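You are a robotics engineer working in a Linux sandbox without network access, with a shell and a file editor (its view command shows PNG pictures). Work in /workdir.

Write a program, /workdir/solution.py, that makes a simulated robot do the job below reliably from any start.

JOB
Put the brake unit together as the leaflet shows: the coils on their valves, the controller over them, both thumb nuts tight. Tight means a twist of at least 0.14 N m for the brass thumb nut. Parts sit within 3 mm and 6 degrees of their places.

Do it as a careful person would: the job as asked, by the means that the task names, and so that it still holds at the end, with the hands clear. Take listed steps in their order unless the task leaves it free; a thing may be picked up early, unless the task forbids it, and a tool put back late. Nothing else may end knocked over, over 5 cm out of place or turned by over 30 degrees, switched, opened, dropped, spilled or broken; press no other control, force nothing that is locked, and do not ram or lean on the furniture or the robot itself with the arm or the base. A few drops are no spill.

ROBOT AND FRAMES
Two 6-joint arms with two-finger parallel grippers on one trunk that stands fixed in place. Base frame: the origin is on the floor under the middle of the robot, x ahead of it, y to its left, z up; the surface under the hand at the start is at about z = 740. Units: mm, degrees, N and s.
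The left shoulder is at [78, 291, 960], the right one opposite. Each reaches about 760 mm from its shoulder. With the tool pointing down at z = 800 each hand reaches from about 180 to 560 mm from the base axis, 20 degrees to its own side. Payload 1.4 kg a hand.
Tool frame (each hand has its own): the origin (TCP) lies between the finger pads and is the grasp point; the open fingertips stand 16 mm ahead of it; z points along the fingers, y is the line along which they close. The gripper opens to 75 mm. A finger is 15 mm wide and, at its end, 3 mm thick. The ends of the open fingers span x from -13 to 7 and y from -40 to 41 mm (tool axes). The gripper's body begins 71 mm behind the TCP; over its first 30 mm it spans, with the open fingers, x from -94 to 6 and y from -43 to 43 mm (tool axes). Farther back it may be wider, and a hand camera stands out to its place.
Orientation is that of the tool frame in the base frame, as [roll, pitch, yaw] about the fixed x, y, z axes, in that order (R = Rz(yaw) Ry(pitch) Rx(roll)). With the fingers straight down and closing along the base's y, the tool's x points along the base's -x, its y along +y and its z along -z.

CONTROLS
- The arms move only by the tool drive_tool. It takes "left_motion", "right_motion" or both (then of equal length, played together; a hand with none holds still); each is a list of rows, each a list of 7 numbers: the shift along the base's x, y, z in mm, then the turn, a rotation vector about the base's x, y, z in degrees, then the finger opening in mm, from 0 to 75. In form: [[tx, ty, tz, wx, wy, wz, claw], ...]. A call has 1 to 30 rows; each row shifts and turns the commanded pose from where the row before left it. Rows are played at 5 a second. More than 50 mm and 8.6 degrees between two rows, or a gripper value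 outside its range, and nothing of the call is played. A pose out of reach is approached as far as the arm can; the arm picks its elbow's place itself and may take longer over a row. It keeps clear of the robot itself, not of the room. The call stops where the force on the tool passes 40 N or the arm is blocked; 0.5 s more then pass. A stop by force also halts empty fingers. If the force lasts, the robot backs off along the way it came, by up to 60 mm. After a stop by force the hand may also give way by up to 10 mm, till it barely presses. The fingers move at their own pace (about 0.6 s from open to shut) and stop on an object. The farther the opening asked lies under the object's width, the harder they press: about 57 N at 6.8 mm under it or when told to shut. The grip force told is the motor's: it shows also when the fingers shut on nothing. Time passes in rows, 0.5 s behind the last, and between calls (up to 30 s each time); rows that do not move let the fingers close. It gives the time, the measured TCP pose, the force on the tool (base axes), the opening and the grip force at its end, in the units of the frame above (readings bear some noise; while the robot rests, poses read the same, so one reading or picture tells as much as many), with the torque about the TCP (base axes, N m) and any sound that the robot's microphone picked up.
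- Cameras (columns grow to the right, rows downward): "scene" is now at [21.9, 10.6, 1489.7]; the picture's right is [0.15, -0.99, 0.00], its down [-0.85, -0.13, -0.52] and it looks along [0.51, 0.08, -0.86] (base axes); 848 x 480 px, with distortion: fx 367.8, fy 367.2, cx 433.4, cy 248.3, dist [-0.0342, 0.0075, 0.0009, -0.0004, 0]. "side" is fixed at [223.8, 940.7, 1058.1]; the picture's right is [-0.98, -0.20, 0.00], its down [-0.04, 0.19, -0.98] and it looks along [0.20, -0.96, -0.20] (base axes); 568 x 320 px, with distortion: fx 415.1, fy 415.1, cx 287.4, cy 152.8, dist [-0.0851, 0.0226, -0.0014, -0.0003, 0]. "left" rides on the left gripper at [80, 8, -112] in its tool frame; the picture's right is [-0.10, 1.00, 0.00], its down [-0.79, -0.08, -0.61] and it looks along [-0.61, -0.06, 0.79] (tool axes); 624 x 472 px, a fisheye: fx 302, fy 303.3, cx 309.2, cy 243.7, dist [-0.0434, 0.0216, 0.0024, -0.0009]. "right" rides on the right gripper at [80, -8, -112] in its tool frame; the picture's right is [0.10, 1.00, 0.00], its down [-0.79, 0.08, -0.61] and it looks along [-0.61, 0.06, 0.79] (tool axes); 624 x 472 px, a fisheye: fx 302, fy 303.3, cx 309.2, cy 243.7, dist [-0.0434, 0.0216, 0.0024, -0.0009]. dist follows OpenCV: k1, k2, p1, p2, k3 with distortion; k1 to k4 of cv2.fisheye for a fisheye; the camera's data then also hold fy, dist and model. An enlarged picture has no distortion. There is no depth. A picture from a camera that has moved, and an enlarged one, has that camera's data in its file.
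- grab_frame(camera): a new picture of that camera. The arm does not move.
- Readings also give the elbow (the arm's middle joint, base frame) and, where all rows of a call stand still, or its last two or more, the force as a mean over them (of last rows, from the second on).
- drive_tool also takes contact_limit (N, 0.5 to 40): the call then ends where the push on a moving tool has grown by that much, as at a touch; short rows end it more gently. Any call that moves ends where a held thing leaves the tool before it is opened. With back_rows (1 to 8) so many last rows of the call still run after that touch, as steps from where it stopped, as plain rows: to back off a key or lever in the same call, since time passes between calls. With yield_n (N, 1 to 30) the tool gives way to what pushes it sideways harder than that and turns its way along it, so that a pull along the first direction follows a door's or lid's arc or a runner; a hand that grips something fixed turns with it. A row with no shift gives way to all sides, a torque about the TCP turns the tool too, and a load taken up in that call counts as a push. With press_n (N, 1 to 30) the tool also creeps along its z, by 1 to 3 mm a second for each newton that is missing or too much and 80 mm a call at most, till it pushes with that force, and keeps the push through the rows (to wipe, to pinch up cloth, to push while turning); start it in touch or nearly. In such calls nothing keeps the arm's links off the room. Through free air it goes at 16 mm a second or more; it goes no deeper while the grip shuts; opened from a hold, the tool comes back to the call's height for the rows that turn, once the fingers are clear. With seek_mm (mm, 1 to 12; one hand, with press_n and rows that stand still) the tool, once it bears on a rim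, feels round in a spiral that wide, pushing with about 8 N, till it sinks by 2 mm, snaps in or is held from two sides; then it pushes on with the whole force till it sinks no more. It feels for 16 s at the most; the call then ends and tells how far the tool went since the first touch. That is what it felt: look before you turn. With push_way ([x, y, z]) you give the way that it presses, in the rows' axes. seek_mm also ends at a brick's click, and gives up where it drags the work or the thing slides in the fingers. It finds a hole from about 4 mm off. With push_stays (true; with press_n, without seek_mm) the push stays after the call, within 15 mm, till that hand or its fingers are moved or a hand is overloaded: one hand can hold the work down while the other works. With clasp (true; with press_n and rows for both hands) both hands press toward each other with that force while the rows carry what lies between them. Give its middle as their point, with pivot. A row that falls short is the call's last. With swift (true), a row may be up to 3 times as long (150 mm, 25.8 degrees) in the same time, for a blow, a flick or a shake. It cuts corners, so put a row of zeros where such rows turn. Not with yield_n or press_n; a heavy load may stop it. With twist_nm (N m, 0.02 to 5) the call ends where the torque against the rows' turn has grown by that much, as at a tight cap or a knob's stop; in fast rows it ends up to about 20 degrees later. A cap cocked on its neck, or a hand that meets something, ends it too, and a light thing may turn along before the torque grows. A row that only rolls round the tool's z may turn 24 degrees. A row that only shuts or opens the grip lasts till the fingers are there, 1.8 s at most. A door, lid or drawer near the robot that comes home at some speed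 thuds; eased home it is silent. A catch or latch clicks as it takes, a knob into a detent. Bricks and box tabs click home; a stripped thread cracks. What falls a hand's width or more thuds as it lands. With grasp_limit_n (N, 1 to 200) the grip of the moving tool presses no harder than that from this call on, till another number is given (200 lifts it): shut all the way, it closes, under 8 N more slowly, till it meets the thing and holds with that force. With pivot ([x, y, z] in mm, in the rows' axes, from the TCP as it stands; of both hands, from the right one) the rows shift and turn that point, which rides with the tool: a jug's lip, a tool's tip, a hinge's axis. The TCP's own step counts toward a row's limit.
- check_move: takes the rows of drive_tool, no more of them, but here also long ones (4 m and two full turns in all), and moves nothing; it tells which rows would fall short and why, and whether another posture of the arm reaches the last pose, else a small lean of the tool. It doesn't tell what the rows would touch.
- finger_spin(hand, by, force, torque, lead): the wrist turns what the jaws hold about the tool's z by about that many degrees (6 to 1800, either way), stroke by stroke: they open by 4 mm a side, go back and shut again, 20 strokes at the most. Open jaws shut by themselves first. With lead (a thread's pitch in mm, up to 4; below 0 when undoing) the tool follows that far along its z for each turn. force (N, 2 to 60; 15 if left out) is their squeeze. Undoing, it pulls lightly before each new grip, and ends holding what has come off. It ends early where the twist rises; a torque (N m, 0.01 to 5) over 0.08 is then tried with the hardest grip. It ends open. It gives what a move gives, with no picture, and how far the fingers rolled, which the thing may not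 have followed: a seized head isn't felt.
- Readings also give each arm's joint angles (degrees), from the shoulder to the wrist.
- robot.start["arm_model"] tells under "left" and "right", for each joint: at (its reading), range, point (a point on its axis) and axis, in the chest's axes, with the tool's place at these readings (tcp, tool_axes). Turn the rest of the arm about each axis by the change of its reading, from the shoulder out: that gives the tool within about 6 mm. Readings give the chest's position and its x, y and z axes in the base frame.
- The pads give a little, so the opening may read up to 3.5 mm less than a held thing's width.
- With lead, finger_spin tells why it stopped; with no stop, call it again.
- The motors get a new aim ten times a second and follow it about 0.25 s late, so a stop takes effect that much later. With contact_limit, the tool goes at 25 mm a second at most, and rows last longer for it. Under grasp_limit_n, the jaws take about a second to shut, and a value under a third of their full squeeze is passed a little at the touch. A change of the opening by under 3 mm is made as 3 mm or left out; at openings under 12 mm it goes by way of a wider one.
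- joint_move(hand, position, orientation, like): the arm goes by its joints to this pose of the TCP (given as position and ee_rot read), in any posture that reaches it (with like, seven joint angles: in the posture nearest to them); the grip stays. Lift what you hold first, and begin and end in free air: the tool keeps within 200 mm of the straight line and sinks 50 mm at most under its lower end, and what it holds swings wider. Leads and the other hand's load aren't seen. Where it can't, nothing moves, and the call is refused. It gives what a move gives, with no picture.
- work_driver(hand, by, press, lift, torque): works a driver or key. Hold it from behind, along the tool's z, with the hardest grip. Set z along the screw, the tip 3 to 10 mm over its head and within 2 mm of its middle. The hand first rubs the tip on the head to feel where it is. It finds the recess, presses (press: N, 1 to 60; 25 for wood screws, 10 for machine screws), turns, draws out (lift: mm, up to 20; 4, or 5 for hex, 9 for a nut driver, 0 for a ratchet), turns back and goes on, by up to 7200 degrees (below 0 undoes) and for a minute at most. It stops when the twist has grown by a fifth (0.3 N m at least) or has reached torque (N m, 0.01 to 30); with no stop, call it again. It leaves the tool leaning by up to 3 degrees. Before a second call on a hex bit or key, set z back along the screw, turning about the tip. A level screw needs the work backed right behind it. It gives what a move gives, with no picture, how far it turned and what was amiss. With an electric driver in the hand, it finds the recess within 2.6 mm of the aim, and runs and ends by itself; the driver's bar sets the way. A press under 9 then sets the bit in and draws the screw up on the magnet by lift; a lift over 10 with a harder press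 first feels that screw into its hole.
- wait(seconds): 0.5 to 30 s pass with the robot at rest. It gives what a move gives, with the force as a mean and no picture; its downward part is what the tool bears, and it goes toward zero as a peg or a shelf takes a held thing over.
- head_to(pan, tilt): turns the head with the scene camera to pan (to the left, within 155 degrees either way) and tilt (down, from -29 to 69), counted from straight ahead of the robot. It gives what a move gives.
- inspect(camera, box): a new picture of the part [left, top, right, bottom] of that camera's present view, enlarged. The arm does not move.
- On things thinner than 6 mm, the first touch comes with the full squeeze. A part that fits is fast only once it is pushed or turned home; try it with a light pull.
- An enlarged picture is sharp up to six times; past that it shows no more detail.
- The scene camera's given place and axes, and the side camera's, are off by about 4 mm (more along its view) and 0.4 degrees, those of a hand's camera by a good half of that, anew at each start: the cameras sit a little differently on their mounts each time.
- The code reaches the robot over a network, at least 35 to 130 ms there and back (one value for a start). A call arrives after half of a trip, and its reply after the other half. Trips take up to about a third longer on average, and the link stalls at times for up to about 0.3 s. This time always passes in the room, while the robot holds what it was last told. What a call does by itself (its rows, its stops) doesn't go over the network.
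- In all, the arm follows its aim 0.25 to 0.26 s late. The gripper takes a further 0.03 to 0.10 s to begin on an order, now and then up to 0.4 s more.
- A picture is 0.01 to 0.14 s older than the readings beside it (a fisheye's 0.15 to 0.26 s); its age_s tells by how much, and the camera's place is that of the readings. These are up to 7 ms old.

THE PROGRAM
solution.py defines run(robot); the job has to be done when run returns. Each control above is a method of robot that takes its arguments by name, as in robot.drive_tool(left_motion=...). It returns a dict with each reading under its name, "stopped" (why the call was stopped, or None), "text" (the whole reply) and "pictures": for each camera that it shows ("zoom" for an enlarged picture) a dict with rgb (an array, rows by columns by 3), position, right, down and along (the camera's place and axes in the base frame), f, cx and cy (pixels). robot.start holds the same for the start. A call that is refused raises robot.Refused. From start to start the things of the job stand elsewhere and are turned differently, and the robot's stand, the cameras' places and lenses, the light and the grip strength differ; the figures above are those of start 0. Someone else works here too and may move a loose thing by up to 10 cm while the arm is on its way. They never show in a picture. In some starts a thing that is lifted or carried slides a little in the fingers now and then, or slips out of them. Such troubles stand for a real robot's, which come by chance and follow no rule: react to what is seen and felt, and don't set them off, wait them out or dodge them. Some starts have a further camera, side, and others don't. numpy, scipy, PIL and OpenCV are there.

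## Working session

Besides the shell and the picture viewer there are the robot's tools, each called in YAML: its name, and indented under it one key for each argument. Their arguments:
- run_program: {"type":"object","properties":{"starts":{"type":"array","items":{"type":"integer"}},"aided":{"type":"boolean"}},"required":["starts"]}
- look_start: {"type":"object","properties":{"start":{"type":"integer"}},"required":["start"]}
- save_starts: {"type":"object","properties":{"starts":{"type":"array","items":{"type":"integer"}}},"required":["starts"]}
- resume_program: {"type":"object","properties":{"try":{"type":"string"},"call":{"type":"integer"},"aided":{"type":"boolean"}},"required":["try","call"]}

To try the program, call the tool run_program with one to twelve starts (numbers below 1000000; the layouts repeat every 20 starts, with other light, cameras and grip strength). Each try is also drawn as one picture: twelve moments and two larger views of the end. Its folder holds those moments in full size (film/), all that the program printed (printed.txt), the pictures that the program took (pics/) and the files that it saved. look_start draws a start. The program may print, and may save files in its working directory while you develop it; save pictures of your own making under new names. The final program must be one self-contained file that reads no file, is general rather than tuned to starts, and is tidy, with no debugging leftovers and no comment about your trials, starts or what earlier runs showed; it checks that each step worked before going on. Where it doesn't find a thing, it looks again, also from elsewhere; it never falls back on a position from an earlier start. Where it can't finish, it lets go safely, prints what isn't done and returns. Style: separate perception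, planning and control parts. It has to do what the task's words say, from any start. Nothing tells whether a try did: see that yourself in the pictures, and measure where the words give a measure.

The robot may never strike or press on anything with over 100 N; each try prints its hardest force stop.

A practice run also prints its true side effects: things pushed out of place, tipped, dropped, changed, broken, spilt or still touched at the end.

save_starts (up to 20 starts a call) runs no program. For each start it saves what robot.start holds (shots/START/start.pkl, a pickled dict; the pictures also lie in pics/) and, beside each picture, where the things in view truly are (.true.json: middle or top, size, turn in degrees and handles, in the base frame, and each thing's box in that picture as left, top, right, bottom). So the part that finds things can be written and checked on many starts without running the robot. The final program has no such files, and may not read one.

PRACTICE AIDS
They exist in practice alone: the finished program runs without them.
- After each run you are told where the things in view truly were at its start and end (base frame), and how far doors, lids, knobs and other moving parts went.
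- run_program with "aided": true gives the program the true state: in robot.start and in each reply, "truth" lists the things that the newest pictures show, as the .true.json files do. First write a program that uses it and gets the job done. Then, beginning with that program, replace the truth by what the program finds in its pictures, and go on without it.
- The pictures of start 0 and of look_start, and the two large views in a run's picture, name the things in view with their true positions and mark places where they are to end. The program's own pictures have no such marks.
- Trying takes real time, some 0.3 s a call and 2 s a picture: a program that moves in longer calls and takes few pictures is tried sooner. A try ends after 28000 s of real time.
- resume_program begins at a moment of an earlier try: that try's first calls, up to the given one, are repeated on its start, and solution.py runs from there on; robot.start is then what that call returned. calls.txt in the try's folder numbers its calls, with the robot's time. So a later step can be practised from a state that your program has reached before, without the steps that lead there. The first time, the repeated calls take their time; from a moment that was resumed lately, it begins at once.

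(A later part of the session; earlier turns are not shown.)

```bash
cd /workdir; cat src/45_survey.py src/50_arm.py
```

```text
# =============================================================================
# Perception: the survey of the table
# =============================================================================

TABLE_GUESS = 740.0
SEARCH_XS, SEARCH_WIDTH = (190, 790), 680
WIDE_TILES = [(xs, ys) for xs in ((210, 500), (470, 740)) for ys in ((-580, 40), (0, 620))]
PART_COLOURS = ['yellow', 'blue', 'ring', 'copper', 'brass', 'brass side']


def area_points(xs, ys, level):
    return np.array([(x, y, z) for x in xs for y in ys for z in (level, level + 30)], float)


def spots(view, colours, level, size, least):
    """Where patches of these colours, `size` mm wide, show over a level: (strength, point) pairs."""
    evidence = np.max([view.evidence[colour] for colour in colours], axis=0).clip(-1, 3)
    width = size * view.scale(view.on_level(view.centre, level))
    strength = cv2.GaussianBlur(evidence, (0, 0), width / 3)
    peaks = strength >= cv2.dilate(strength, np.ones((int(2 * width) | 1,) * 2))
    rows, columns = np.nonzero(peaks & (strength > least) & (view.blocked == 0))
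    found = zip(strength[rows, columns], view.on_level(np.column_stack([columns, rows]), level))
    return sorted(found, key=lambda spot: -spot[0])


def across_sight(eye, a, b):
    """How far apart two points seem from the eye, in mm at the first one."""
    return float(np.linalg.norm(np.cross(a - eye, unit(b - eye))))


def attitudes(kind):
    """The ways in which a loose part may stand, lean or lie, in groups, the likeliest first."""
    if kind == 'controller':
        return [[turn(Z, yaw) @ turn(way, tilt) for yaw in range(0, 360, 10) for way in ways]
                for tilt, ways in [(0, [X])] + [(tilt, [X, -X, Y, -Y]) for tilt in (18, 38, 60, 85)]]
    return [[turn(Z, yaw) @ turn(Y, tilt) for tilt, step in ((0, 360), (180, 360), (25, 60), (55, 45), (90, 20))
             for yaw in range(0, 360, step)]]


def lowered(part, eye, ground, level):
    """The part's pose slid along the line of sight to the lowest place where it is free and in view."""
    sight, skin = unit(place_of(part.pose) - eye), part_skin(part.kind)[:, :3]
    for height in np.arange(level, level + 130, 1.0):
        pose = shifted(part.pose, sight * (height - carried(part.pose, skin)[:, 2].min()) / sight[2])
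        points = carried(pose, skin)
        reach, rays = np.linalg.norm(points - eye, axis=1), unit(points - eye)
        if all(body.clearance(points, 1).min() > -1.2 for body in ground):
            if np.mean(np.min([body.hit(eye, rays)[0] for body in ground], axis=0) < reach - 3) < 0.75:
                break
    return pose


def refined(view, part, ground):
    """The fit of a part whose pose is roughly known."""
    spans, rise = ((2, 1.2), 2) if part.kind in ROUND_PARTS else ((4, 2.5), 8)
    fit = Fit(part.pose)
    for span in spans:
        fit = fit_edges(view, SHAPES[part.kind], fit.pose, span, ground, rise=rise)
    return fit


def best_part(view, kinds, rotations, point, reach, ground, level):
    """The part that fits best near the point in one of these attitudes, or None if none fits well."""
    found = []
    for kind in kinds:
        place = place_of(lowered(Part(kind, frame(point)), view.eye, ground, level))
        ranked = colour_search(view, SHAPES[kind], [frame(place, rotation) for rotation in rotations], reach, ground)
        found += [(score, kind, pose) for score, pose in ranked[:5]]
    top = max(score for score, _, _ in found)
    fits = [(kind, refined(view, Part(kind, pose), ground))
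            for score, kind, pose in found if score > max(0.6 * top, 30)]
    fits = [(kind, fit) for kind, fit in fits if fit.support > 0.58 and fit.colour > 0.8]
    if not fits:
        return None
    kind, fit = max(fits, key=lambda pair: pair[1].support + 0.4 * pair[1].score / top)
    rivals = [refined(view, Part(kind, pose), ground) for pose in Part(kind, fit.pose).twins(view.eye)]
    return Part(kind, max([fit] + rivals, key=attrgetter('weight')).pose)


def recognise(view, kinds, point, reach, ground, level):
    """The part of one of these kinds that shows near the point, or None."""
    for rotations in attitudes(kinds[0]):
        part = best_part(view, kinds, rotations, point, reach, ground, level)
        if part:
            return Part(part.kind, lowered(part, view.eye, ground, level))
    return None


class Clutter:
    """Whatever else stands on the table, taken to rise steeply from its outline."""
    CELL, SLOPE, HIGHEST, CORNER = 4.0, 1.9, 150.0, np.array([260.0, -720])

    def __init__(self, view, level, kit):
        cells = np.moveaxis(np.mgrid[:160, :360], 0, -1) * self.CELL + self.CORNER
        pixels = view.pixels(np.dstack([cells, np.full(cells.shape[:2], level)]))
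        strange = np.uint8((cv2.blur(view.evidence['table'], (3, 3)) < -2) & (view.outlines(kit) == 0))
        foreign = sampled(strange, pixels) * view.shows(pixels)
        foreign = cv2.morphologyEx(foreign, cv2.MORPH_OPEN, cv2.getStructuringElement(cv2.MORPH_ELLIPSE, (11, 11)))
        self.depth = (cv2.distanceTransform(foreign, cv2.DIST_L2, 5)
                      - cv2.distanceTransform(1 - foreign, cv2.DIST_L2, 5)) * self.CELL
        self.level = level
        self.bounds = np.array([self.CORNER[0], -2000, level]), np.array([2000, 2000, level + self.HIGHEST])

    def inside(self, points):
        """How far within the outline the points lie; below zero outside it."""
        cells = np.int32((points[..., :2] - self.CORNER) / self.CELL).clip(0, np.array(self.depth.shape) - 1)
        return self.depth[cells[..., 0], cells[..., 1]]

    def clearance(self, points, horizon):
        over = points[:, 2] - self.level
        flank = (over - self.SLOPE * self.inside(points)) / np.hypot(1, self.SLOPE)
        return np.minimum(np.maximum(flank, over - self.HIGHEST), horizon)


@dataclass
class Scene:
    block: np.ndarray
    filled: list  # the seats that hold their parts
    loose: list
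    clutter: Clutter = None

    @property
    def level(self):
        return self.block[2, 3] - BLOCK_HEIGHT - BOARD_THICKNESS

    @property
    def fitted(self):
        return [seat.on(self.block) for seat in self.filled]

    @property
    def ground(self):
        """What a loose part can rest on."""
        return [Body(BOARD[:1], self.block), Body(BLOCK[:3], self.block)] + [
            part.body for part in self.fitted + [part for part in self.loose if part.kind == 'controller']]

    def landmark(self, *without):
        return Body(landmark_solids([seat for seat in self.filled if seat not in without]), self.block)

    def lacking(self, *kinds):
        """How many parts of these kinds are neither fitted nor found."""
        return sum(part.kind in kinds for part in SEATS) - sum(part.kind in kinds for part in self.filled + self.loose)

    def obstacles(self, *without):
        table = Body([Box((-500, 1500), (-1500, 1500), (-100, 0))], frame(self.level * Z))
        parts = [part for part in self.loose if part not in without]
        parts += [seat.on(self.block) for seat in self.filled if seat not in without]
        return [PLATFORM, table, self.clutter, Body(BOARD, self.block), Body(BLOCK, self.block)] + [
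            part.body for part in parts]


class Search:
    """Adds the loose parts that a camera at `eye` sees to the scene. `look` takes a view of given points."""

    def __init__(self, scene, eye, look):
        self.scene, self.eye, self.look = scene, eye, look

    def confirm(self, part):
        """Adds a part that was seen before, if it is still there."""
        view = self.look(around(place_of(part.pose), 0.8 * size_of(SHAPES[part.kind])))
        fit = fit_edges(view, SHAPES[part.kind], part.pose, 3, self.scene.ground, rise=0.5)
        if fit.support > 0.62 and fit.colour > 0.8 and distance(fit.pose, part.pose) < 4:
            self.scene.loose.append(Part(part.kind, fit.pose))

    def examine(self, kinds, point, size):
        """Adds the part that shows at the point, if there is one."""
        scene = self.scene
        present = scene.loose + scene.fitted
        if not (SEARCH_XS[0] < point[0] < SEARCH_XS[1] and abs(point[1]) < SEARCH_WIDTH) or any(
                across_sight(self.eye, point, place_of(part.pose)) < size for part in present if part.kind in kinds):
            return
        view = self.look(around(point, 2.2 * size))
        part = recognise(view, kinds, point, 0.7 * size, scene.ground, scene.level)
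        if part and scene.lacking(part.kind) and not any(
                other.kind == part.kind and distance(other.pose, part.pose) < 15 for other in present):
            scene.loose.append(part)

    def for_controller(self, view):
        for _, point in spots(view, ['black'], self.scene.level + CONTROLLER_HEIGHT, 60, 0.0):
            if self.scene.lacking('controller'):
                self.examine(['controller'], point, 55)

    def for_round_parts(self, tiles):
        scene, seeds = self.scene, []
        for tile in tiles if scene.lacking(*ROUND_PARTS) else []:
            seeds += spots(self.look(area_points(*tile, scene.level)), PART_COLOURS, scene.level + 11, 14, 0.3)
        seeds.sort(key=lambda seed: (scene.clutter.inside(seed[1]) > -10, -seed[0]))
        for _, point in seeds[:45]:
            if scene.lacking(*ROUND_PARTS) and scene.clutter.inside(point) < 20:
                self.examine(ROUND_PARTS, point, 15)


class Scout:
    """Surveys the table with the head's camera, while the arms are parked."""

    def __init__(self, robot):
        self.robot, self.pan, self.camera = robot, None, None
        self.scene = Scene(None, [], [])

    def find_block(self, filled):
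        """The block is told by its red plugs; on the leaflet's drawings its edges don't fit."""
        solids, block = landmark_solids(filled), self.scene.block
        if block is not None:
            view = self.camera.view(around(place_of(block), 110))
            for shape in (solids, landmark_solids([CONTROLLER_SEAT])):
                fit = fit_edges(view, shape, block, 2, rise=0.5)
                if fit.support > 0.45 and distance(fit.pose, block) < 2.8:
                    return block
        level = TABLE_GUESS + BLOCK_HEIGHT + BOARD_THICKNESS
        view = self.camera.view(area_points((300, 700), (-450, 450), level))
        for _, plugs in spots(view, ['red'], level - 17, 30, -0.9)[:8 if block is None else 1]:
            guess = frame(plugs + [49, 0, 17])
            close = self.camera.view(around(place_of(guess), 110))
            fit = locate(close, solids, [spun(guess, yaw) for yaw in (0, -12, 12)], 20)
            if fit.support > 0.55 and angle_between(axis_of(fit.pose), Z) < 8:
                upright = frame(place_of(fit.pose), turn(Z, heading(fit.pose[:3, 0])))
                return fit_edges(close, solids, upright, 1.5, sway=0.01, rise=2).pose
        if block is None:
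            raise Trouble('the valve block is not to be seen')
        return block  # something lies over it

    def filled_seats(self, block, settled):
        """The seats in which parts are seen, and those whose parts were seen there and can't come off."""
        view = self.camera.view(around(carried(block, [0, 0, 10]), 95))

        def holds(seat, rises=(0,), play=2.8):
            for pose in (raised(seat.on(block).pose, rise) for rise in rises):
                fit = fit_edges(view, SHAPES[seat.kind], pose, 2, sway=3, rise=0.5)
                if fit.support > 0.35 and fit.colour > 0.3 and distance(fit.pose, pose) < play:
                    return True
            return False
        filled = [seat for seat in COIL_SEATS if seat in settled or holds(seat)]
        if filled == COIL_SEATS and (CONTROLLER_SEAT in settled or holds(CONTROLLER_SEAT)):
            filled.append(CONTROLLER_SEAT)
            filled += [seat for seat in NUT_SEATS if seat in settled or holds(seat, (0, 3, 6, 9), 4)]
        return filled

    def survey(self, pan, tight):
        if pan != self.pan:
            self.robot.head_to(pan=pan, tilt=58)
            self.pan, self.camera = pan, Camera(self.robot, 'scene', table_patch((-300, 300)))
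        settled = [seat for seat in self.scene.filled if seat not in NUT_SEATS] + tight
        block = self.find_block(settled)
        scene = Scene(block, self.filled_seats(block, settled), [])
        search = Search(scene, place_of(self.camera.pose), self.camera.view)
        for part in self.scene.loose:
            if scene.lacking(part.kind):
                search.confirm(part)
        wide = self.camera.view(area_points((260, 900), (-720, 720), scene.level))
        search.for_controller(wide)
        kit = [Body(BOARD, block), Body(BLOCK, block)] + [part.body for part in scene.loose + scene.fitted]
        scene.clutter = Clutter(wide, scene.level, kit)
        search.for_round_parts(WIDE_TILES)
        self.scene = scene
        return scene


# =============================================================================
# Planning: reach, clearance and routes
# =============================================================================

SHOULDERS = {'left': np.array([60.0, 300, 960]), 'right': np.array([60.0, -300, 960])}
SHOULDER_OFFSET, UPPER_ARM, FOREARM, ELBOW_OFFSET, WRIST = 20.0, 264.0, 252.24, 13.76, 74.0
WRIST_IN_TOOL, CAMERA_IN_TOOL = np.array([-44, 0, -166.3]), np.array([80.0, 0, -112])
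IN_CLEAR_SIGHT = np.array([15.0, 0, 190])  # a point that the hand's camera sees well clear of the fingers
HEAD_CAMERA = np.array([20.0, 0, 1490])
DOWN = np.diag([-1.0, 1, -1])
PARKED = {'left': frame((250, 460, 980), DOWN), 'right': frame((250, -400, 980), DOWN)}
PLATFORM = Body([Box((-300, 165), (-420, 420), (700, 870))], np.eye(4))
TRAVEL_CLEARANCE = 28.0


def posture_of(side, pose):
    """The arm's swing, its wrist's radius and height, and the hand's pitch, sway and roll."""
    wrist = carried(pose, WRIST_IN_TOOL) - SHOULDERS[side]
    swing = heading(wrist)
    hand = turn(Z, -swing) @ pose[:3, :3] @ DOWN
    pitch, roll = np.arctan2(hand[0, 2], hand[2, 2]), np.arctan2(hand[1, 0], hand[1, 1])
    sway = -np.arcsin(np.clip(hand[1, 2], -1, 1))
    return np.array([swing, np.hypot(*wrist[:2]) - SHOULDER_OFFSET + WRIST * np.sin(pitch),
                     wrist[2] + WRIST * np.cos(pitch), *np.degrees([pitch, sway, roll])])


def pose_of(side, posture):
    swing, radius, height, pitch, sway, roll = posture
    rotation = turn(Z, swing) @ turn(Y, pitch) @ turn(X, sway) @ turn(Z, roll) @ DOWN
    wrist = np.array([radius + SHOULDER_OFFSET, 0, height]) - turn(Y, pitch) @ Z * WRIST
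    return frame(SHOULDERS[side] + turn(Z, swing) @ wrist - rotation @ WRIST_IN_TOOL, rotation)


def slack(side, pose):
    """How far the arm is from its nearest limit, in mm, with 2 mm to a degree."""
    _, radius, height, pitch, sway, roll = posture_of(side, pose)
    span = max(np.hypot(radius, height), 20.0)
    if span >= UPPER_ARM + FOREARM:
        return UPPER_ARM + FOREARM - span
    bend = np.degrees(np.arccos((span ** 2 - UPPER_ARM ** 2 - FOREARM ** 2) / (2 * UPPER_ARM * FOREARM)))
    rise = np.arccos((span ** 2 + UPPER_ARM ** 2 - FOREARM ** 2) / (2 * UPPER_ARM * span))
    shoulder, elbow = 90 - np.degrees(np.arctan2(height, radius) + rise), bend + ELBOW_OFFSET
    wrist = pitch - shoulder - elbow + 180
    margins = (shoulder + 60, 160 - elbow, 88 - abs(wrist), 88 - abs(sway), 118 - abs(roll))
    return min(UPPER_ARM + FOREARM - span, radius - 100, 2 * min(margins))


def padded(solids, step, padding):
    """Points on the solids, each with the room that it is to be given."""
    points = np.vstack([(solid if isinstance(solid, Hull) else solid.hull()).skin(step) for solid in solids])
    return np.column_stack([points, np.full(len(points), padding)])


@lru_cache
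def hand_skin(opening):
    fingers = finger_solids(opening)
    camera = Hull([(x, y, z) for x, z in ((103, -125), (89, -107), (85, -139), (71, -121)) for y in (-21, 21)]
                  + [(0, y, z) for y in (-12, 12) for z in (-130, -90)])
    return np.vstack([padded(fingers[0::3], 3.5, 0), padded(fingers[1::3], 8, 2),
                      padded(fingers[2::3] + [Box((-95, 6), (-46, 46), (-105, -71)), camera], 16, 6),
                      padded([Round(45, (-220, -105), at=frame((-44, 0, 0)))], 28, 12)])


@lru_cache
def part_skin(kind):
    return padded([s for s in SHAPES[kind] if np.ptp(s.corners[:, 2]) > 1], 7 if kind == 'controller' else 4, 0)


def skin_of(opening, kind=None, held=None):
    """The hand and the part that it holds, as padded points in the tool frame."""
    skin = hand_skin(round(opening))
    if kind:
        part = part_skin(kind)
        skin = np.vstack([skin, np.column_stack([carried(held, part[:, :3]), part[:, 3]])])
    return skin


def room(pose, skin, obstacles, horizon=TRAVEL_CLEARANCE):
    """The least gap between the skin, at this pose, and the obstacles."""
    points = carried(pose, skin[:, :3])
    low, high, least = points.min(axis=0) - horizon - 12, points.max(axis=0) + horizon + 12, horizon
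    for body in obstacles:
        if (body.bounds[0] < high).all() and (body.bounds[1] > low).all():
            least = min(least, (body.clearance(points, horizon + 12) - skin[:, 3]).min())
    return least


def backed_off(side, pose, rise):
    """The pose lifted, and drawn toward the shoulder if that is needed to keep it in reach."""
    inward = unit((SHOULDERS[side] - place_of(pose)) * [1, 1, 0])
    options = [shifted(pose, rise * Z + back * inward) for back in np.linspace(0, rise, 6)]
    return max(options, key=lambda option: min(slack(side, option), 12))


def stand_off(side, pose, skin, obstacles, least=40):
    """The nearest pose above this one at which the arm's errors can do no harm."""
    for rise in range(least, 150, 12):
        above = backed_off(side, pose, rise)
        if room(above, skin, obstacles) >= TRAVEL_CLEARANCE:
            break
    return above


def sweep(side, start, goal):
    """Poses from start to goal along which the arm's joints move evenly."""
    a, b = posture_of(side, start), posture_of(side, goal)
    count = 1 + int(max(np.abs(b - a) @ [0, 0, 0, 1, 1, 1] / 14, abs(b[5] - a[5]) / 7,
                        abs(b[0] - a[0]) / 4, distance(start, goal) / 35))
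    return [pose_of(side, a + (b - a) * (i + 1) / count) for i in range(count)]


def route(side, start, goal, skin, obstacles):
    """The lowest way from start to goal that is well clear of the obstacles, or else the clearest."""
    middle = frame(SHOULDERS[side] * [1, 0.75, 1] + [290, 0, 0], DOWN)
    detours = [[]] + [[backed_off(side, start, rise), backed_off(side, goal, rise)] for rise in (35, 70, 110)]
    detours += [[backed_off(side, start, rise), middle, backed_off(side, goal, rise)] for rise in (50, 120)]
    wanted = min(room(start, skin, obstacles), room(goal, skin, obstacles)) - 3
    best = (-np.inf, None)
    for stops in ([start] + detour + [goal] for detour in detours):
        poses = [pose for a, b in zip(stops, stops[1:]) for pose in sweep(side, a, b)]
        if min(slack(side, pose) for pose in poses) >= min(2, slack(side, start)):
            least = min(room(pose, skin, obstacles) for pose in poses)
            best = max(best, (least, poses), key=lambda option: option[0])
            if least >= wanted:
                break
    return best[1]
```

```bash
cd /workdir; cat src/60_moves.py src/70_hand.py
```

```text
# =============================================================================
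# Planning: grips, transfers and screwing strokes
# =============================================================================

PAD = np.array([-1.0, 0, 11.5])  # the point of the pads that is to lie on a round part's axis
FINGER_PLAYS = {9.0: 0.0, 5.0: 6.0}  # the room left beside each open finger, and what it costs
SEATING_TILTS = (-24, 48)
RELAY_COST = 10.0


@dataclass(eq=False)
class Grip:
    """A way to hold a part: the hand, its lean from the part's axis, and the tool's pose in the part's frame."""
    kind: str
    side: str
    tilt: float
    tool: np.ndarray
    width: float
    cost: float = 0.0
    play: float = 0.0

    @property
    def opening(self):
        return self.width + 2 * self.play

    @property
    def release(self):
        """The opening that lets go of the part on its seat."""
        return self.width + 8 if self.kind in COILS else self.opening


@lru_cache
def grips(kind):
    """The ways to hold a part, the best first.

    The fingers close across a round part's axis, or else on its ends. The controller is taken by its connector.
    """
    found = []
    for side, tilt in product(SHOULDERS, range(-24, 61, 6) if kind == 'controller' else range(-174, 180, 6)):
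        rotation, lean = turn(Y, -tilt) @ DOWN, np.radians(tilt)
        if kind == 'controller':
            tool = frame((2.5 + 6 * abs(np.sin(lean))) * Z - rotation @ [-1, 0, FINGER_TIP], rotation)
            found += [Grip(kind, side, tilt, frame(rotation=turn(Z, yaw)) @ tool, 24) for yaw in (90, -90)]
            found += [Grip(kind, side, tilt, frame(-2 * Y, turn(Z, yaw)) @ tool, 48, cost=3) for yaw in (0, 180)]
        else:
            height, width = (3, 25) if kind == 'nut' else (2, 22)
            found.append(Grip(kind, side, tilt, frame(height * np.cos(lean) * Z - rotation @ PAD, rotation), width))
    for side, spin, flip in product(SHOULDERS, (60, 90, 120), (-90, 90)) if kind in ROUND_PARTS else []:
        rotation = turn(Z, spin) @ turn(X, flip) @ DOWN
        length = NUT_HEIGHT if kind == 'nut' else COIL_HEIGHT
        found.append(Grip(kind, side, 90, frame(-rotation @ PAD, rotation), length, cost=4))
    return sorted((replace(grip, play=play, cost=grip.cost + cost) for grip in found
                   for play, cost in FINGER_PLAYS.items()), key=lambda grip: grip.cost)


def levelled(pose):
    """A round part's pose, spun so that its y axis is level."""
    axis = axis_of(pose)
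    y = unit(np.cross(Z, axis)) if abs(axis[2]) < 0.9999 else Y
    return frame(place_of(pose), np.column_stack([np.cross(y, axis), y, axis]))


def look_alikes(kind, pose, step=15):
    """The poses that leave the part as it is."""
    if kind == 'controller':
        return [pose]
    level = levelled(pose)
    return [spun(level, angle) for angle in range(0, 360, step)]


def cheapest(options, further_cost):
    """Of (cost, option) pairs, the cheapest once the further cost, never below zero, is added."""
    best = (np.inf, None)
    for cost, option in sorted(options, key=lambda pair: pair[0]):
        if cost >= best[0]:
            break
        best = min(best, (cost + further_cost(option), option), key=lambda pair: pair[0])
    return best


def reach_cost(side, pose, rise):
    """How awkward the arm is at this pose and just over it."""
    if axis_of(pose)[2] > -0.45:
        return np.inf
    spare = min(slack(side, pose), slack(side, raised(pose, rise)))
    if spare < 4:
        return np.inf
    *_, sway, roll = posture_of(side, pose)
    return (max(0.0, 40 - spare) / 16) ** 2 + (roll / 100) ** 2 + (sway / 45) ** 2


def room_cost(pose, skin, obstacles, rises=(0, 12, 30)):
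    """How tight it is for the hand to come down to this pose."""
    least = np.inf
    for rise in rises:
        least = min(least, room(raised(pose, rise), skin, obstacles, 10) - min(rise / 6, 2))
        if least < -1:
            return np.inf
    return (max(0.0, 6 - least) / 3) ** 2


def sight_cost(pose, target, obstacles):
    """Whether something stands between the hand's camera and its target."""
    line, _ = line_points(carried(raised(pose, 8), CAMERA_IN_TOOL), target + 6 * Z, 8)
    return 4.0 * any(body.clearance(line, 5).min() < 3 for body in obstacles)


def lookouts(side, scene):
    """Poses from which this hand's camera sees its side of the table, each as unlike the head's view as can be."""
    outward, obstacles = np.sign(SHOULDERS[side][1]), scene.obstacles()
    for x, y in (carried(scene.block, (70, 50 * outward, 0))[:2], (320, 130 * outward), (520, 330 * outward)):
        target = np.array([x, y, scene.level])
        rotations = [turn(Z, yaw) @ turn(Y, -tilt) @ DOWN for yaw in range(-90, 91, 15) for tilt in (0, 10, 20, 30)]
        poses = [frame(target - rotation @ IN_CLEAR_SIGHT, rotation) for rotation in rotations]
        poses.sort(key=lambda pose: -angle_between(carried(pose, CAMERA_IN_TOOL) - target, HEAD_CAMERA - target))
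        free = (pose for pose in poses
                if slack(side, pose) > 25 and room(pose, skin_of(FULL_OPENING), obstacles) >= TRAVEL_CLEARANCE)
        yield from islice(free, 1)


@dataclass
class Transfer:
    """A part is taken in the pose `start` and set down in the pose `goal`, on a seat or on the table."""
    cost: float = np.inf
    part: Part = None
    grip: Grip = None
    start: np.ndarray = None
    goal: np.ndarray = None
    seat: Part = None


@dataclass
class Stroke:
    """A nut is turned clockwise by `angle`, from the pose `start` on."""
    cost: float = np.inf
    grip: Grip = None
    start: np.ndarray = None
    angle: float = 0.0
    seat: Part = None


def best_of(plans, default=None):
    return min(plans, key=lambda plan: plan.cost, default=default)


class Planner:
    """Chooses the next move in a scene. Tool poses near those that went wrong before cost more."""

    def __init__(self, scene, mishaps):
        self.scene, self.mishaps = scene, mishaps
        self.seatings, self.sequels = {}, {}

    def pose_cost(self, side, tool, rise=20):
        cost = reach_cost(side, tool, rise)
        for other, pose in self.mishaps if cost < np.inf else []:
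            if side == other and np.linalg.norm((place_of(tool) - place_of(pose))[:2]) < 45:
                cost += 3 * (np.linalg.norm(swing_between(tool, pose)) < 22)
        return cost

    def taking(self, part, grip, pose):
        """The best look-alike of the part's pose to take it in, with its cost."""
        skin, obstacles = skin_of(grip.opening), self.scene.obstacles(part)
        options = [(grip.cost + self.pose_cost(grip.side, alike @ grip.tool), alike)
                   for alike in look_alikes(part.kind, pose)]

        def further_cost(alike):
            cost = room_cost(alike @ grip.tool, skin, obstacles)
            return cost if cost == np.inf else cost + sight_cost(alike @ grip.tool, place_of(pose), obstacles)
        return cheapest(options, further_cost)

    def seating(self, part, grip, seat):
        """The best look-alike of the seat's pose to bring the part to, with its cost."""
        if part.kind == 'nut':
            stroke = self.stroke(grip, seat, part)
            return stroke.cost - 3, stroke.start
        lowest = 0 if part.kind == 'controller' else 12
        skin, obstacles = skin_of(grip.release), self.scene.obstacles(part)
        options = [(self.pose_cost(grip.side, alike @ grip.tool, ENTRY[part.kind] + 10), alike)
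                   for alike in look_alikes(part.kind, seat.on(self.scene.block).pose)]
        cost, goal = cheapest(options, lambda alike: room_cost(raised(alike @ grip.tool, lowest), skin, obstacles))
        return cost + ((grip.tilt - 15) / 30) ** 2, goal

    def stroke(self, grip, seat, *without):
        """The best stroke on this seat's nut."""
        skin, obstacles = skin_of(grip.opening), self.scene.obstacles(seat, *without)
        poses = look_alikes('nut', seat.on(self.scene.block).pose, 10)[::-1]
        costs = np.array([self.pose_cost(grip.side, pose @ grip.tool) for pose in poses])
        for i in np.nonzero(costs < np.inf)[0]:
            costs[i] += room_cost(poses[i] @ grip.tool, skin, obstacles, (0,)) / 2
        return best_of(Stroke(np.roll(costs, -i)[:steps + 1].max() + 36 / steps + (grip.tilt / 40) ** 2,
                              grip, pose, 10 * steps, seat)
                       for i, pose in enumerate(poses) for steps in (4, 6, 8, 10, 12))

    def screwing(self, seat):
        return best_of(self.stroke(grip, seat) for grip in grips('nut') if -12 <= grip.tilt <= 42 and not grip.cost)

    def straight(self, part, seat, pose):
        """The best transfer of the part from this pose to the seat."""
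        best = Transfer()
        for grip in grips(part.kind):
            if SEATING_TILTS[0] <= grip.tilt <= SEATING_TILTS[1] and grip.cost < best.cost:
                cost, start = self.taking(part, grip, pose)
                if cost < best.cost:
                    if (grip, seat) not in self.seatings:
                        self.seatings[grip, seat] = self.seating(part, grip, seat)
                    more, goal = self.seatings[grip, seat]
                    best = best_of([best, Transfer(cost + more, part, grip, start, goal, seat)])
        return best

    def free_spots(self, part, side):
        """A few bare places of the table, before this arm, with room for the part and the fingers."""
        obstacles = [body for body in self.scene.obstacles(part) if body.bounds[1][2] > self.scene.level + 1]
        points = np.array([(x, y, self.scene.level) for x in (285, 315, 345) for y in range(-280, 281, 35)])
        gaps = np.min([body.clearance(points + 3 * Z, 100) for body in obstacles], axis=0)
        points = points[gaps > min(75 if part.kind == 'controller' else 45, gaps.max() - 5)]
        return sorted(points, key=lambda point: abs(point[1] - SHOULDERS[side][1] / 4) + abs(point[0] - 330))[:8]

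    def setting_down(self, part, grip):
        """The best pose on the table from which the part will come to rest, with its cost.

        A round part that is set down leaning rights itself. If it can't be stood up, it is laid down.
        """
        if part.kind == 'controller':
            tilts = [(0.0, 0)]
        else:
            tilts = [((lean / 12) ** 2, lean) for lean in range(-24, 25, 6)]
            tilts += [(RELAY_COST + (lean / 8) ** 2, lean + lying) for lying in (-90, 90) for lean in range(-18, 19, 9)]
        skin, obstacles = skin_of(grip.opening), self.scene.obstacles(part)
        spots, options = self.free_spots(part, grip.side), []
        for (cost, tilt), yaw in product(tilts, range(0, 360, 30)):
            rotation = turn(Z, yaw) @ turn(Y, tilt)
            if (rotation @ axis_of(grip.tool))[2] < -0.5:
                foot = -(part_skin(part.kind)[:, :3] @ rotation[2]).min() * Z
                poses = [frame(spot + foot, rotation) for spot in spots]
                options += [(cost + self.pose_cost(grip.side, pose @ grip.tool), pose) for pose in poses]

        def further_cost(pose):
            cost = room_cost(pose @ grip.tool, skin, obstacles)
            if part.kind == 'controller' and cost < np.inf:
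                cost += room_cost(raised(pose, 8), part_skin(part.kind), obstacles, (0,))
                if pose.tobytes() not in self.sequels:
                    self.sequels[pose.tobytes()] = min(self.straight(part, CONTROLLER_SEAT, pose).cost, 20)
                cost += self.sequels[pose.tobytes()]
            return cost
        return cheapest(options, further_cost)

    def relay(self, part):
        """The best transfer of the part to a place on the table from which it is easier to fit."""
        best = Transfer()
        takings = [(*self.taking(part, grip, part.pose), grip) for grip in grips(part.kind)]
        for cost, start, grip in sorted(takings, key=lambda taking: taking[0]):
            if cost + RELAY_COST < best.cost:
                more, goal = self.setting_down(part, grip)
                best = best_of([best, Transfer(cost + more + RELAY_COST, part, grip, start, goal)])
        return best

    def toward(self, seat):
        """The best transfer that brings a part to the seat or nearer to it."""
        parts = [part for part in self.scene.loose if part.kind == seat.kind]
        best = best_of((self.straight(part, seat, part.pose) for part in parts), Transfer())
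        return best if best.cost < RELAY_COST else best_of([best] + [self.relay(part) for part in parts])

    def next_transfer(self, seat):
        """Like `toward`, but a loose part that is in the way is first put aside."""
        best = self.toward(seat)
        wanted = [part for part in self.scene.loose if part.kind == seat.kind]
        for other in self.scene.loose if best.cost == np.inf else []:
            if other not in wanted and any(distance(other.pose, part.pose) < 250 for part in wanted):
                cleared = replace(self.scene, loose=[part for part in self.scene.loose if part is not other])
                if Planner(cleared, self.mishaps).toward(seat).cost < np.inf:
                    best = best_of([best, self.relay(other)])
        return best

    def next_move(self, seat):
        return self.screwing(seat) if seat in self.scene.filled else self.next_transfer(seat)


# =============================================================================
# Control: the hands
# =============================================================================

FULL_GRIP, LIGHT_GRIP = 200, 22
HINDRANCE = 11.0  # a force against a move that is more than the joints' friction


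class Hand:
    """An arm with its gripper and camera. All of its poses are in the terms of its own readings."""

    def __init__(self, robot, side):
        self.robot, self.side = robot, side
        self.note(robot.start)
        self.command, self.opening = self.pose, min(self.gap, FULL_OPENING)
        self.grip = None  # how a part is held now, if one is
        self.camera, self.mount, self.mount_error = None, None, np.zeros(3)

    def note(self, reply):
        position, angles, self.gap, self.force, self.moment = (
            reply[f'{self.side}_{name}'] for name in ('position', 'ee_rot', 'finger_gap', 'contact_force', 'moment'))
        self.pose = frame(position, Rotation.from_euler('xyz', angles, degrees=True).as_matrix())

    @property
    def skin(self):
        return skin_of(self.gap, self.grip.kind, inverse(self.grip.tool)) if self.grip else skin_of(self.gap)

    @property
    def load(self):
        """The part in the hand."""
        return Part(self.grip.kind, self.pose @ inverse(self.grip.tool))

    @property
    def lag(self):
        """How far the tool is from its command."""
        return place_of(self.pose) - place_of(self.command)

    def move(self, poses, opening=None, pace=40.0, rest=2, **limits):
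        """Commands the poses in turn, `pace` mm a row. Tells whether the move ran to its end."""
        if opening is not None:
            self.opening = float(np.clip(opening, 0, FULL_OPENING))
        steps = [self.command]
        for goal in poses:
            start = steps[-1]
            count = 1 + int(max(distance(start, goal) / pace, np.linalg.norm(swing_between(start, goal)) / 8.2))
            steps += [blend(start, goal, (i + 1) / count) for i in range(count)]
        steps += [steps[-1]] * rest
        for first in range(0, len(steps) - 1, 30):
            chunk = steps[first:first + 31]
            rows = [[*map(float, place_of(b) - place_of(a)), *map(float, swing_between(a, b)), self.opening]
                    for a, b in zip(chunk, chunk[1:])]
            reply = self.robot.drive_tool(**{f'{self.side}_motion': rows}, **limits)
            self.note(reply)
            ended = bool(reply['stopped']) or 'short' in reply['text']
            self.command = self.pose if ended else chunk[-1]
            if self.grip and self.gap < self.grip.width - 8:
                kind, self.grip = self.grip.kind, None
                raise Trouble(f'the {NAMES[kind]} slipped out of the fingers')
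            if ended:
                return False
        return True

    def travel(self, goal, obstacles, opening=None):
        for _ in range(3):
            skin = self.skin if opening is None else skin_of(opening)
            poses = route(self.side, self.command, goal, skin, obstacles)
            if poses and self.move(poses, opening):
                return
            self.move([backed_off(self.side, self.pose, 30)], pace=15)
        raise Trouble(f'the {self.side} arm could not get through')

    def correct(self, goal, share=1.0, **options):
        """Moves the command by what the tool lacks of the goal."""
        place = place_of(self.command) + share * (place_of(goal) - place_of(self.pose))
        rotation = turn(swing_between(self.pose, goal), share) @ self.command[:3, :3]
        return self.move([frame(place, rotation)], **options)

    def reach(self, goal, tolerance, pace=10):
        """Brings the tool itself, which trails its command, to the goal."""
        if slack(self.side, goal) < -4:
            raise Trouble(f'the {self.side} arm does not reach that far')
        self.correct(goal, pace=pace)
        for _ in range(3):
            lack = place_of(goal) - place_of(self.pose)
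            if np.linalg.norm(lack) > tolerance and unit(lack) @ self.force > -HINDRANCE:
                self.correct(goal, 0.7, pace=pace, rest=1)

    def withdraw(self, obstacles):
        self.move([raised(self.command, 22)], pace=10, rest=0)
        self.move([stand_off(self.side, self.command, self.skin, obstacles, 12)], pace=20, rest=1)

    def close(self, force, width):
        self.move([], 0, grasp_limit_n=force)
        if abs(self.gap - width) > 4.5:
            self.move([], rest=3)
        if abs(self.gap - width) > 4.5:
            raise Trouble('the fingers did not close on the part')

    def release(self, opening):
        self.grip = None
        self.move([], opening, rest=3)

    def start_camera(self):
        self.camera = Camera(self.robot, self.side, table_patch((200, 420) if self.side == 'left' else (-420, -200)))
        self.mount = inverse(self.pose) @ self.camera.pose
        views, gaps = [], []
        for opening in (60, 24):
            self.move([], opening, rest=5)
            views.append(self.view(carried(self.pose, list(product((-16, 16), (-42, 42), (-15, 28))))))
            gaps.append(self.gap)
        self.mount_error = mount_error(self.pose, views, gaps)

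    def view(self, points, blockers=(), correction=np.eye(4)):
        """A view of the points; `correction` takes the hand's own terms to those of the points."""
        self.camera.pose = correction @ self.pose @ self.mount
        return self.camera.view(points, [Body(finger_solids(self.gap), correction @ self.pose), *blockers],
                                correction @ frame(self.pose[:3, :3] @ self.mount_error))

    def find(self, body, reach, before=(), beside=(), rivals=()):
        """The body as the camera sees it, within `reach` mm of its expected pose or of a rival one.

        Other bodies may stand `before` it, where they are left out of the picture, or `beside` it.
        """
        others = [*before, *beside]
        points, _ = open_edges(place_of(self.pose @ self.mount), body, 4, others)
        view = self.view(around(points if len(points) else place_of(body.pose), reach + 7), before)
        fits = [locate_widely(view, body.solids, body.pose, reach, others)]
        if rivals:
            fits.append(locate(view, body.solids, rivals, reach, others))
        good = [fit for fit in fits if fit.support > 0.58 and fit.doubt < 1.5]
        if not good:
            raise Trouble(f'the {self.side} hand does not see what it came for')
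        return Body(body.solids, max(good, key=lambda fit: fit.weight * (1.1 if fit is fits[0] else 1)).pose)

    def check_load(self, beside=()):
        """Looks how the part sits in the fingers now."""
        tool = inverse(self.find(self.load.body, 5, beside=beside).pose) @ self.pose
        self.grip = replace(self.grip, tool=tool)
```

```bash
cd /workdir; cat src/80_skills.py src/90_job.py
```

```text
# =============================================================================
# Control: taking, setting down, fitting and screwing
# =============================================================================

# How far over its place a part is let go; the coils and the controller slide down the rest.
RELEASE_HEIGHT = {'yellow': 11.0, 'blue': 11.0, 'controller': 1.0}
MOUTHS = {'yellow': [(0, 0, -COIL_HEIGHT / 2)], 'blue': [(0, 0, -COIL_HEIGHT / 2)], 'nut': [(0, 0, -NUT_HEIGHT / 2)],
          'controller': [(x, y, -CONTROLLER_HEIGHT) for x, y in STUDS]}
FIRST_SEARCH = 36  # how far from its expected place a hand's camera may find the block
TIGHT_TWIST, LEAST_TWIST = 0.28, 0.19  # read from the motors, so well over the 0.14 N m asked for
NEARLY_DOWN = 1.4


def look_around(hand, lookout, scene):
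    """Searches with the hand's camera for what the head's camera does not see."""
    hand.travel(lookout, scene.obstacles(), FULL_OPENING)
    target, correction = carried(lookout, IN_CLEAR_SIGHT), np.eye(4)
    with suppress(Trouble):  # where the block is in sight, it tells the arm's error
        reach = FIRST_SEARCH + distance(lookout, scene.block) / 12
        correction = scene.block @ inverse(hand.find(scene.landmark(), reach).pose)
    search = Search(scene, place_of(correction @ hand.pose @ hand.mount), partial(hand.view, correction=correction))
    search.for_controller(search.look(around(target, 300)))
    search.for_round_parts([[(middle - 150, middle + 150) for middle in target[:2]]])


def take(hand, plan, scene):
    grip, obstacles = plan.grip, scene.obstacles()
    hand.travel(stand_off(hand.side, plan.start @ grip.tool, skin_of(grip.opening), obstacles), obstacles, grip.opening)
    part = Part(grip.kind, plan.start)
    seen = hand.find(part.body, 28, rivals=part.twins(HEAD_CAMERA))
    if np.linalg.norm(swing_between(seen.pose, plan.start)) > 18:
        plan.part.pose = frame(place_of(plan.start), seen.pose[:3, :3])
        raise Trouble(f'the {NAMES[grip.kind]} does not lie as it seemed to')
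    if hand.pose[2, 3] > (seen.pose @ grip.tool)[2, 3] + 45:
        hand.correct(backed_off(hand.side, seen.pose @ grip.tool, 34), pace=20, rest=1)
    for rise, tolerance in ((17, 3), (0, 1.5)):
        hand.reach(raised(seen.pose @ grip.tool, rise), tolerance)
        seen = hand.find(seen, 6)
    if distance(hand.pose, seen.pose @ grip.tool) > 10:
        raise Trouble(f'the {NAMES[grip.kind]} has been moved')
    if distance(hand.pose, seen.pose @ grip.tool) > 2:
        hand.reach(seen.pose @ grip.tool, 1.5)
    hand.close(FULL_GRIP if grip.kind == 'controller' else LIGHT_GRIP, grip.width)
    hand.grip = grip
    hand.withdraw(scene.obstacles(plan.part))
    hand.check_load()


def set_down(hand, goal, obstacles):
    """Lowers the part until the tool stops following its command, and lets go."""
    kind, tool = hand.grip.kind, goal @ hand.grip.tool
    hand.travel(stand_off(hand.side, tool, hand.skin, obstacles), obstacles)
    with suppress(Trouble):  # a part that can't be made out is set down all the same
        hand.check_load()
    hand.correct(raised(goal @ hand.grip.tool, 26), pace=10)
    lags = []
    while len(lags) < 16 and (len(lags) < 3 or lags[-1] < min(lags[-4:]) + 4):
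        hand.move([raised(hand.command, -4)], rest=1)
        lags.append(hand.lag[2])
    hand.move([raised(hand.command, lags[-1] - min(lags[-4:]) - 1)])
    hand.release(hand.grip.opening)
    hand.withdraw(obstacles + [Part(kind, goal).body])


class Fitting:
    """Brings the part in the hand to a seat, guided by the sight of both."""

    def __init__(self, hand, goal, scene):
        self.hand, self.kind, self.landmark = hand, hand.grip.kind, scene.landmark()
        self.seat = inverse(scene.block) @ goal

    def tool_at(self, height):
        return self.landmark.pose @ raised(self.seat, height) @ self.hand.grip.tool

    def look(self, reach=5):
        self.hand.check_load([self.landmark])
        self.landmark = self.hand.find(self.landmark, reach, [self.hand.load.body])

    def offset(self):
        """How far the part's holes are beside their pins, and its height over the seat."""
        mouths = MOUTHS[self.kind]
        shifts = carried(inverse(self.landmark.pose @ self.seat) @ self.hand.load.pose, mouths) - mouths
        return np.hypot(*shifts.T[:2]).max(), shifts[:, 2].mean()

    def arrive(self, obstacles):
        hand = self.hand
        hand.travel(stand_off(hand.side, self.tool_at(ENTRY[self.kind]), hand.skin, obstacles, 30), obstacles)
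        self.look(FIRST_SEARCH)
        hand.correct(self.tool_at(ENTRY[self.kind] + 16), pace=12)
        self.look()

    def align(self):
        height = ENTRY[self.kind] + 4
        for allowed in (1.2, 1.2, 1.6, 2.0, 2.5):
            self.hand.reach(self.tool_at(height), 1.0, pace=6)
            self.look()
            beside, over = self.offset()
            if beside < allowed and over < height + 4:
                return
        raise Trouble(f'the {NAMES[self.kind]} could not be lined up with its place')

    def lower(self, height, **limits):
        """Goes straight down toward this height over the seat."""
        way = axis_of(self.landmark.pose) * (height - self.offset()[1])
        self.hand.move([shifted(self.hand.command, way)], pace=3, **limits)

    def slide_on(self):
        """Puts a coil or the controller over its pins and as far down as it is to be carried."""
        entry = ENTRY[self.kind]
        for _ in range(3):
            self.align()
            self.lower(entry - 11)
            self.hand.check_load([self.landmark])
            if self.offset()[1] < entry - 5:
                break
        else:
            raise Trouble(f'the {NAMES[self.kind]} does not go on')
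        for _ in range(4):
            if self.offset()[1] > RELEASE_HEIGHT[self.kind] + 2.5:
                self.lower(max(RELEASE_HEIGHT[self.kind], self.offset()[1] - 16), contact_limit=12)


def fit_part(hand, seat, goal, scene, obstacles):
    fitting = Fitting(hand, goal, scene)
    fitting.arrive(obstacles)
    fitting.slide_on()
    hand.release(hand.grip.release)
    hand.withdraw(obstacles + [seat.on(scene.block).body])


def steady_peak(twists):
    """The highest twist that two readings in a row bear out; a single one is too noisy."""
    return float(np.convolve(twists, [0.5, 0.5]).max())


class Screwing:
    """Turns a nut in strokes about its stud.

    The arm's errors differ between the two ends of a stroke, so the controller is looked at from both.
    """

    def __init__(self, hand, stroke, scene):
        self.hand, self.grip, self.angle = hand, stroke.grip, stroke.angle
        self.ends = [scene.landmark(stroke.seat)] * 2
        self.seat = inverse(scene.block) @ stroke.start
        self.height, self.lags = ENTRY['nut'] / 2, [np.zeros(3)] * 2

    def nut_at(self, share, rise=0.0):
        lid = blend(self.ends[0].pose, self.ends[1].pose, share)
        return lid @ raised(spun(self.seat, -share * self.angle), self.height + rise)

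    def swing(self, first, last, rise=0.0, **options):
        """Moves along the stroke from one share of it to another, allowing for the arm's sag."""
        shares = np.linspace(first, last, 2 + int(abs(last - first) * self.angle / 8))[1:]
        sag = np.mean(self.lags, axis=0)
        return self.hand.move([shifted(self.nut_at(share, rise) @ self.grip.tool, -sag) for share in shares], **options)

    def look(self, end, reach=5):
        """Sees the controller from this end of the stroke, and how high the nut is, if that is on its stud."""
        hand = self.hand
        nut = hand.load.body if hand.grip else Part('nut', self.nut_at(end)).body
        self.ends[end], self.lags[end] = hand.find(self.ends[end], reach, [nut]), hand.lag
        if not hand.grip:
            seen = hand.find(Part('nut', self.nut_at(end)).body, 5)
            *beside, self.height = place_of(inverse(self.ends[end].pose @ self.seat) @ seen.pose)
            if np.hypot(*beside) > 4:
                raise Trouble('the nut is not on its stud')

    def arrive(self, obstacles, rise):
        """Comes to the start of the stroke, `rise` mm too high, by way of its end."""
        hand = self.hand
        skin, opening = (hand.skin, None) if hand.grip else (skin_of(self.grip.opening), self.grip.opening)
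        hand.travel(stand_off(hand.side, self.nut_at(1, 5) @ self.grip.tool, skin, obstacles), obstacles, opening)
        self.look(1, FIRST_SEARCH)
        self.ends[0] = self.ends[1]
        hand.correct(self.nut_at(1, rise) @ self.grip.tool, pace=12)
        self.look(1)
        self.ends[0], self.lags[0] = self.ends[1], self.lags[1]
        self.swing(1, 0, rise)
        self.look(0, 14)

    def twist(self):
        """The torque with which the nut holds against a clockwise turn, the arm's friction included."""
        nut = self.nut_at(0.5)
        lever = (place_of(self.hand.pose) - place_of(nut)) / 1000
        return float((self.hand.moment + np.cross(lever, self.hand.force)) @ axis_of(nut))

    def feel(self, friction=None):
        """A stroke in small steps that ends when the nut is tight. Returns the twist at each step."""
        shares, twists = np.linspace(0, 1, 1 + int(self.angle / 5)), []
        for i, (first, last) in enumerate(zip(shares, shares[1:])):
            ran = self.swing(first, last)
            twists.append(self.twist() - (friction[i] if friction else 0))
            if friction and (steady_peak(twists) >= TIGHT_TWIST or twists[-1] > 1.6 * TIGHT_TWIST or not ran):
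                break
        return twists

    def stroke(self, friction=None):
        """Grips, turns, lets go and comes back. Returns the highest twist felt."""
        hand = self.hand
        if distance(hand.pose, self.nut_at(0) @ self.grip.tool) > 2.5:
            hand.reach(self.nut_at(0) @ self.grip.tool, 1.5)
        hand.close(FULL_GRIP if friction else LIGHT_GRIP, self.grip.width)
        if friction:
            twists = self.feel(friction)
            share, twist = len(twists) / len(friction), steady_peak(twists)
        else:
            self.swing(0, 1, rest=1)
            share, twist = 1.0, 0.0
        hand.release(self.grip.opening)
        if share == 1:
            self.look(1)
        if twist < TIGHT_TWIST:
            self.swing(share, 0, rest=1)
        return twist

    def run_down(self):
        heights = []
        while self.height > NEARLY_DOWN:
            if len(heights) < 3:
                self.look(0)
            self.stroke()
            heights.append(self.height)
            turns = int(540 / self.angle) + 1
            if len(heights) > turns and heights[-1] > heights[-1 - turns] - 0.6:
                break

    def tighten(self):
        friction = list(np.convolve(np.pad(self.feel(), 2, 'reflect'), np.full(5, 0.2), 'valid'))
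        self.swing(1, 0, rest=1)
        twists = [0.0]
        while twists[-1] < TIGHT_TWIST and min(twists[-2:]) < LEAST_TWIST:
            if len(twists) * self.angle > 1100:
                raise Trouble('the nut does not get tight')
            twists.append(self.stroke(friction))
        if self.height > NEARLY_DOWN + 1:
            raise Trouble('the nut is stuck above the controller')


def start_nut(hand, stroke, scene, obstacles):
    """Sets the nut on its stud and turns it until the thread has taken."""
    screwing = Screwing(hand, stroke, scene)
    screwing.arrive(obstacles, 20)
    fitting = Fitting(hand, stroke.start, scene)
    fitting.landmark = screwing.ends[0]
    fitting.align()
    screwing.ends[0], screwing.grip, screwing.height = fitting.landmark, hand.grip, ENTRY['nut'] - 4
    fitting.lower(screwing.height)
    screwing.swing(0, 1)
    hand.release(stroke.grip.opening)
    hand.withdraw(obstacles + [stroke.seat.on(scene.block).body])


def screw_nut(hand, stroke, scene):
    screwing = Screwing(hand, stroke, scene)
    screwing.arrive(scene.obstacles(), 16)
    hand.reach(screwing.nut_at(0) @ stroke.grip.tool, 1.5)
    screwing.run_down()
    screwing.tighten()
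    hand.withdraw(scene.obstacles())


# =============================================================================
# The job
# =============================================================================

MOST_STEPS = 45
HEAD_PANS = (0, 18, -18)


class Job:
    """Looks at the table, does the next step of the leaflet, and looks again, until nothing is left."""

    def __init__(self, robot):
        self.failures = (Trouble, robot.Refused, np.linalg.LinAlgError, cv2.error)
        self.hands = {side: Hand(robot, side) for side in SHOULDERS}
        self.scout = Scout(robot)
        self.tight, self.mishaps = [], []

    @property
    def left_to_do(self):
        done = [seat for seat in self.scout.scene.filled if seat not in NUT_SEATS] + self.tight
        return [seat for seat in SEATS if seat not in done]

    def carry_out(self):
        for hand in self.hands.values():
            hand.travel(PARKED[hand.side], [PLATFORM])
            hand.start_camera()
        for _ in range(MOST_STEPS):
            for scene in self.scenes():
                if not self.left_to_do:
                    return
                planner = Planner(scene, self.mishaps)
                plan = planner.next_move(self.left_to_do[0])
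                if plan.cost < np.inf:
                    self.step(plan, planner)
                    break
            else:
                raise Trouble(f'no way was found to fit the {NAMES[self.left_to_do[0].kind]}')
        raise Trouble('too many steps went wrong')

    def scenes(self):
        """The table as the head's camera shows it, and then, for as long as is asked, as it shows from elsewhere."""
        for pan in HEAD_PANS:
            try:
                scene = self.scout.survey(pan, self.tight)
            except self.failures as trouble:
                print(f'Looking again: {trouble}.')
                continue
            yield scene
            for hand in self.hands.values():
                if scene.lacking(*SHAPES):
                    self.search_with(hand, scene)
                    yield scene

    def search_with(self, hand, scene):
        for lookout in lookouts(hand.side, scene):
            try:
                if scene.lacking(*SHAPES):
                    look_around(hand, lookout, scene)
            except self.failures as trouble:
                print(f'Looking again: {trouble}.')
        hand.travel(PARKED[hand.side], scene.obstacles())

    def step(self, plan, planner):
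        hand, scene = self.hands[plan.grip.side], planner.scene
        try:
            if isinstance(plan, Stroke):
                screw_nut(hand, plan, scene)
                self.tight.append(plan.seat)
            else:
                self.transfer(hand, plan, planner)
        except self.failures as trouble:
            print(f'Trying again: {trouble}.')
            self.mishaps.append((hand.side, hand.pose))
            self.let_go(hand, plan, planner)
        added = [plan.seat.on(scene.block).body] if plan.seat else [Part(plan.part.kind, plan.goal).body]
        hand.travel(PARKED[hand.side], scene.obstacles() + added)

    @staticmethod
    def transfer(hand, plan, planner):
        scene, part, seat = planner.scene, plan.part, plan.seat
        take(hand, plan, scene)
        obstacles = scene.obstacles(part)
        if seat is None:
            return set_down(hand, plan.goal, obstacles)
        cost, goal = planner.seating(part, hand.grip, seat)
        if cost == np.inf:
            raise Trouble(f'the {NAMES[part.kind]} sits badly in the fingers')
        if part.kind == 'nut':
            return start_nut(hand, planner.stroke(hand.grip, seat, part), scene, obstacles)
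        return fit_part(hand, seat, goal, scene, obstacles)

    def let_go(self, hand, plan, planner):
        """Sets down what the hand holds, if anything, and draws the hand clear."""
        if hand.grip:
            obstacles = planner.scene.obstacles(plan.part)
            try:
                hand.withdraw(obstacles)
                _, goal = planner.setting_down(plan.part, hand.grip)
                return set_down(hand, plan.start if goal is None else goal, obstacles)
            except self.failures as trouble:
                print(f'While setting down: {trouble}.')
        hand.release(plan.grip.opening)
        return hand.withdraw(planner.scene.obstacles())


def run(robot):
    job = Job(robot)
    try:
        job.carry_out()
    except job.failures as trouble:
        print(f'Giving up: {trouble}.')
    if job.left_to_do:
        print('Not done: ' + ', '.join(NAMES[seat.kind] for seat in job.left_to_do) + '.')
    else:
        print('The brake unit is assembled, and both nuts are tight.')
```

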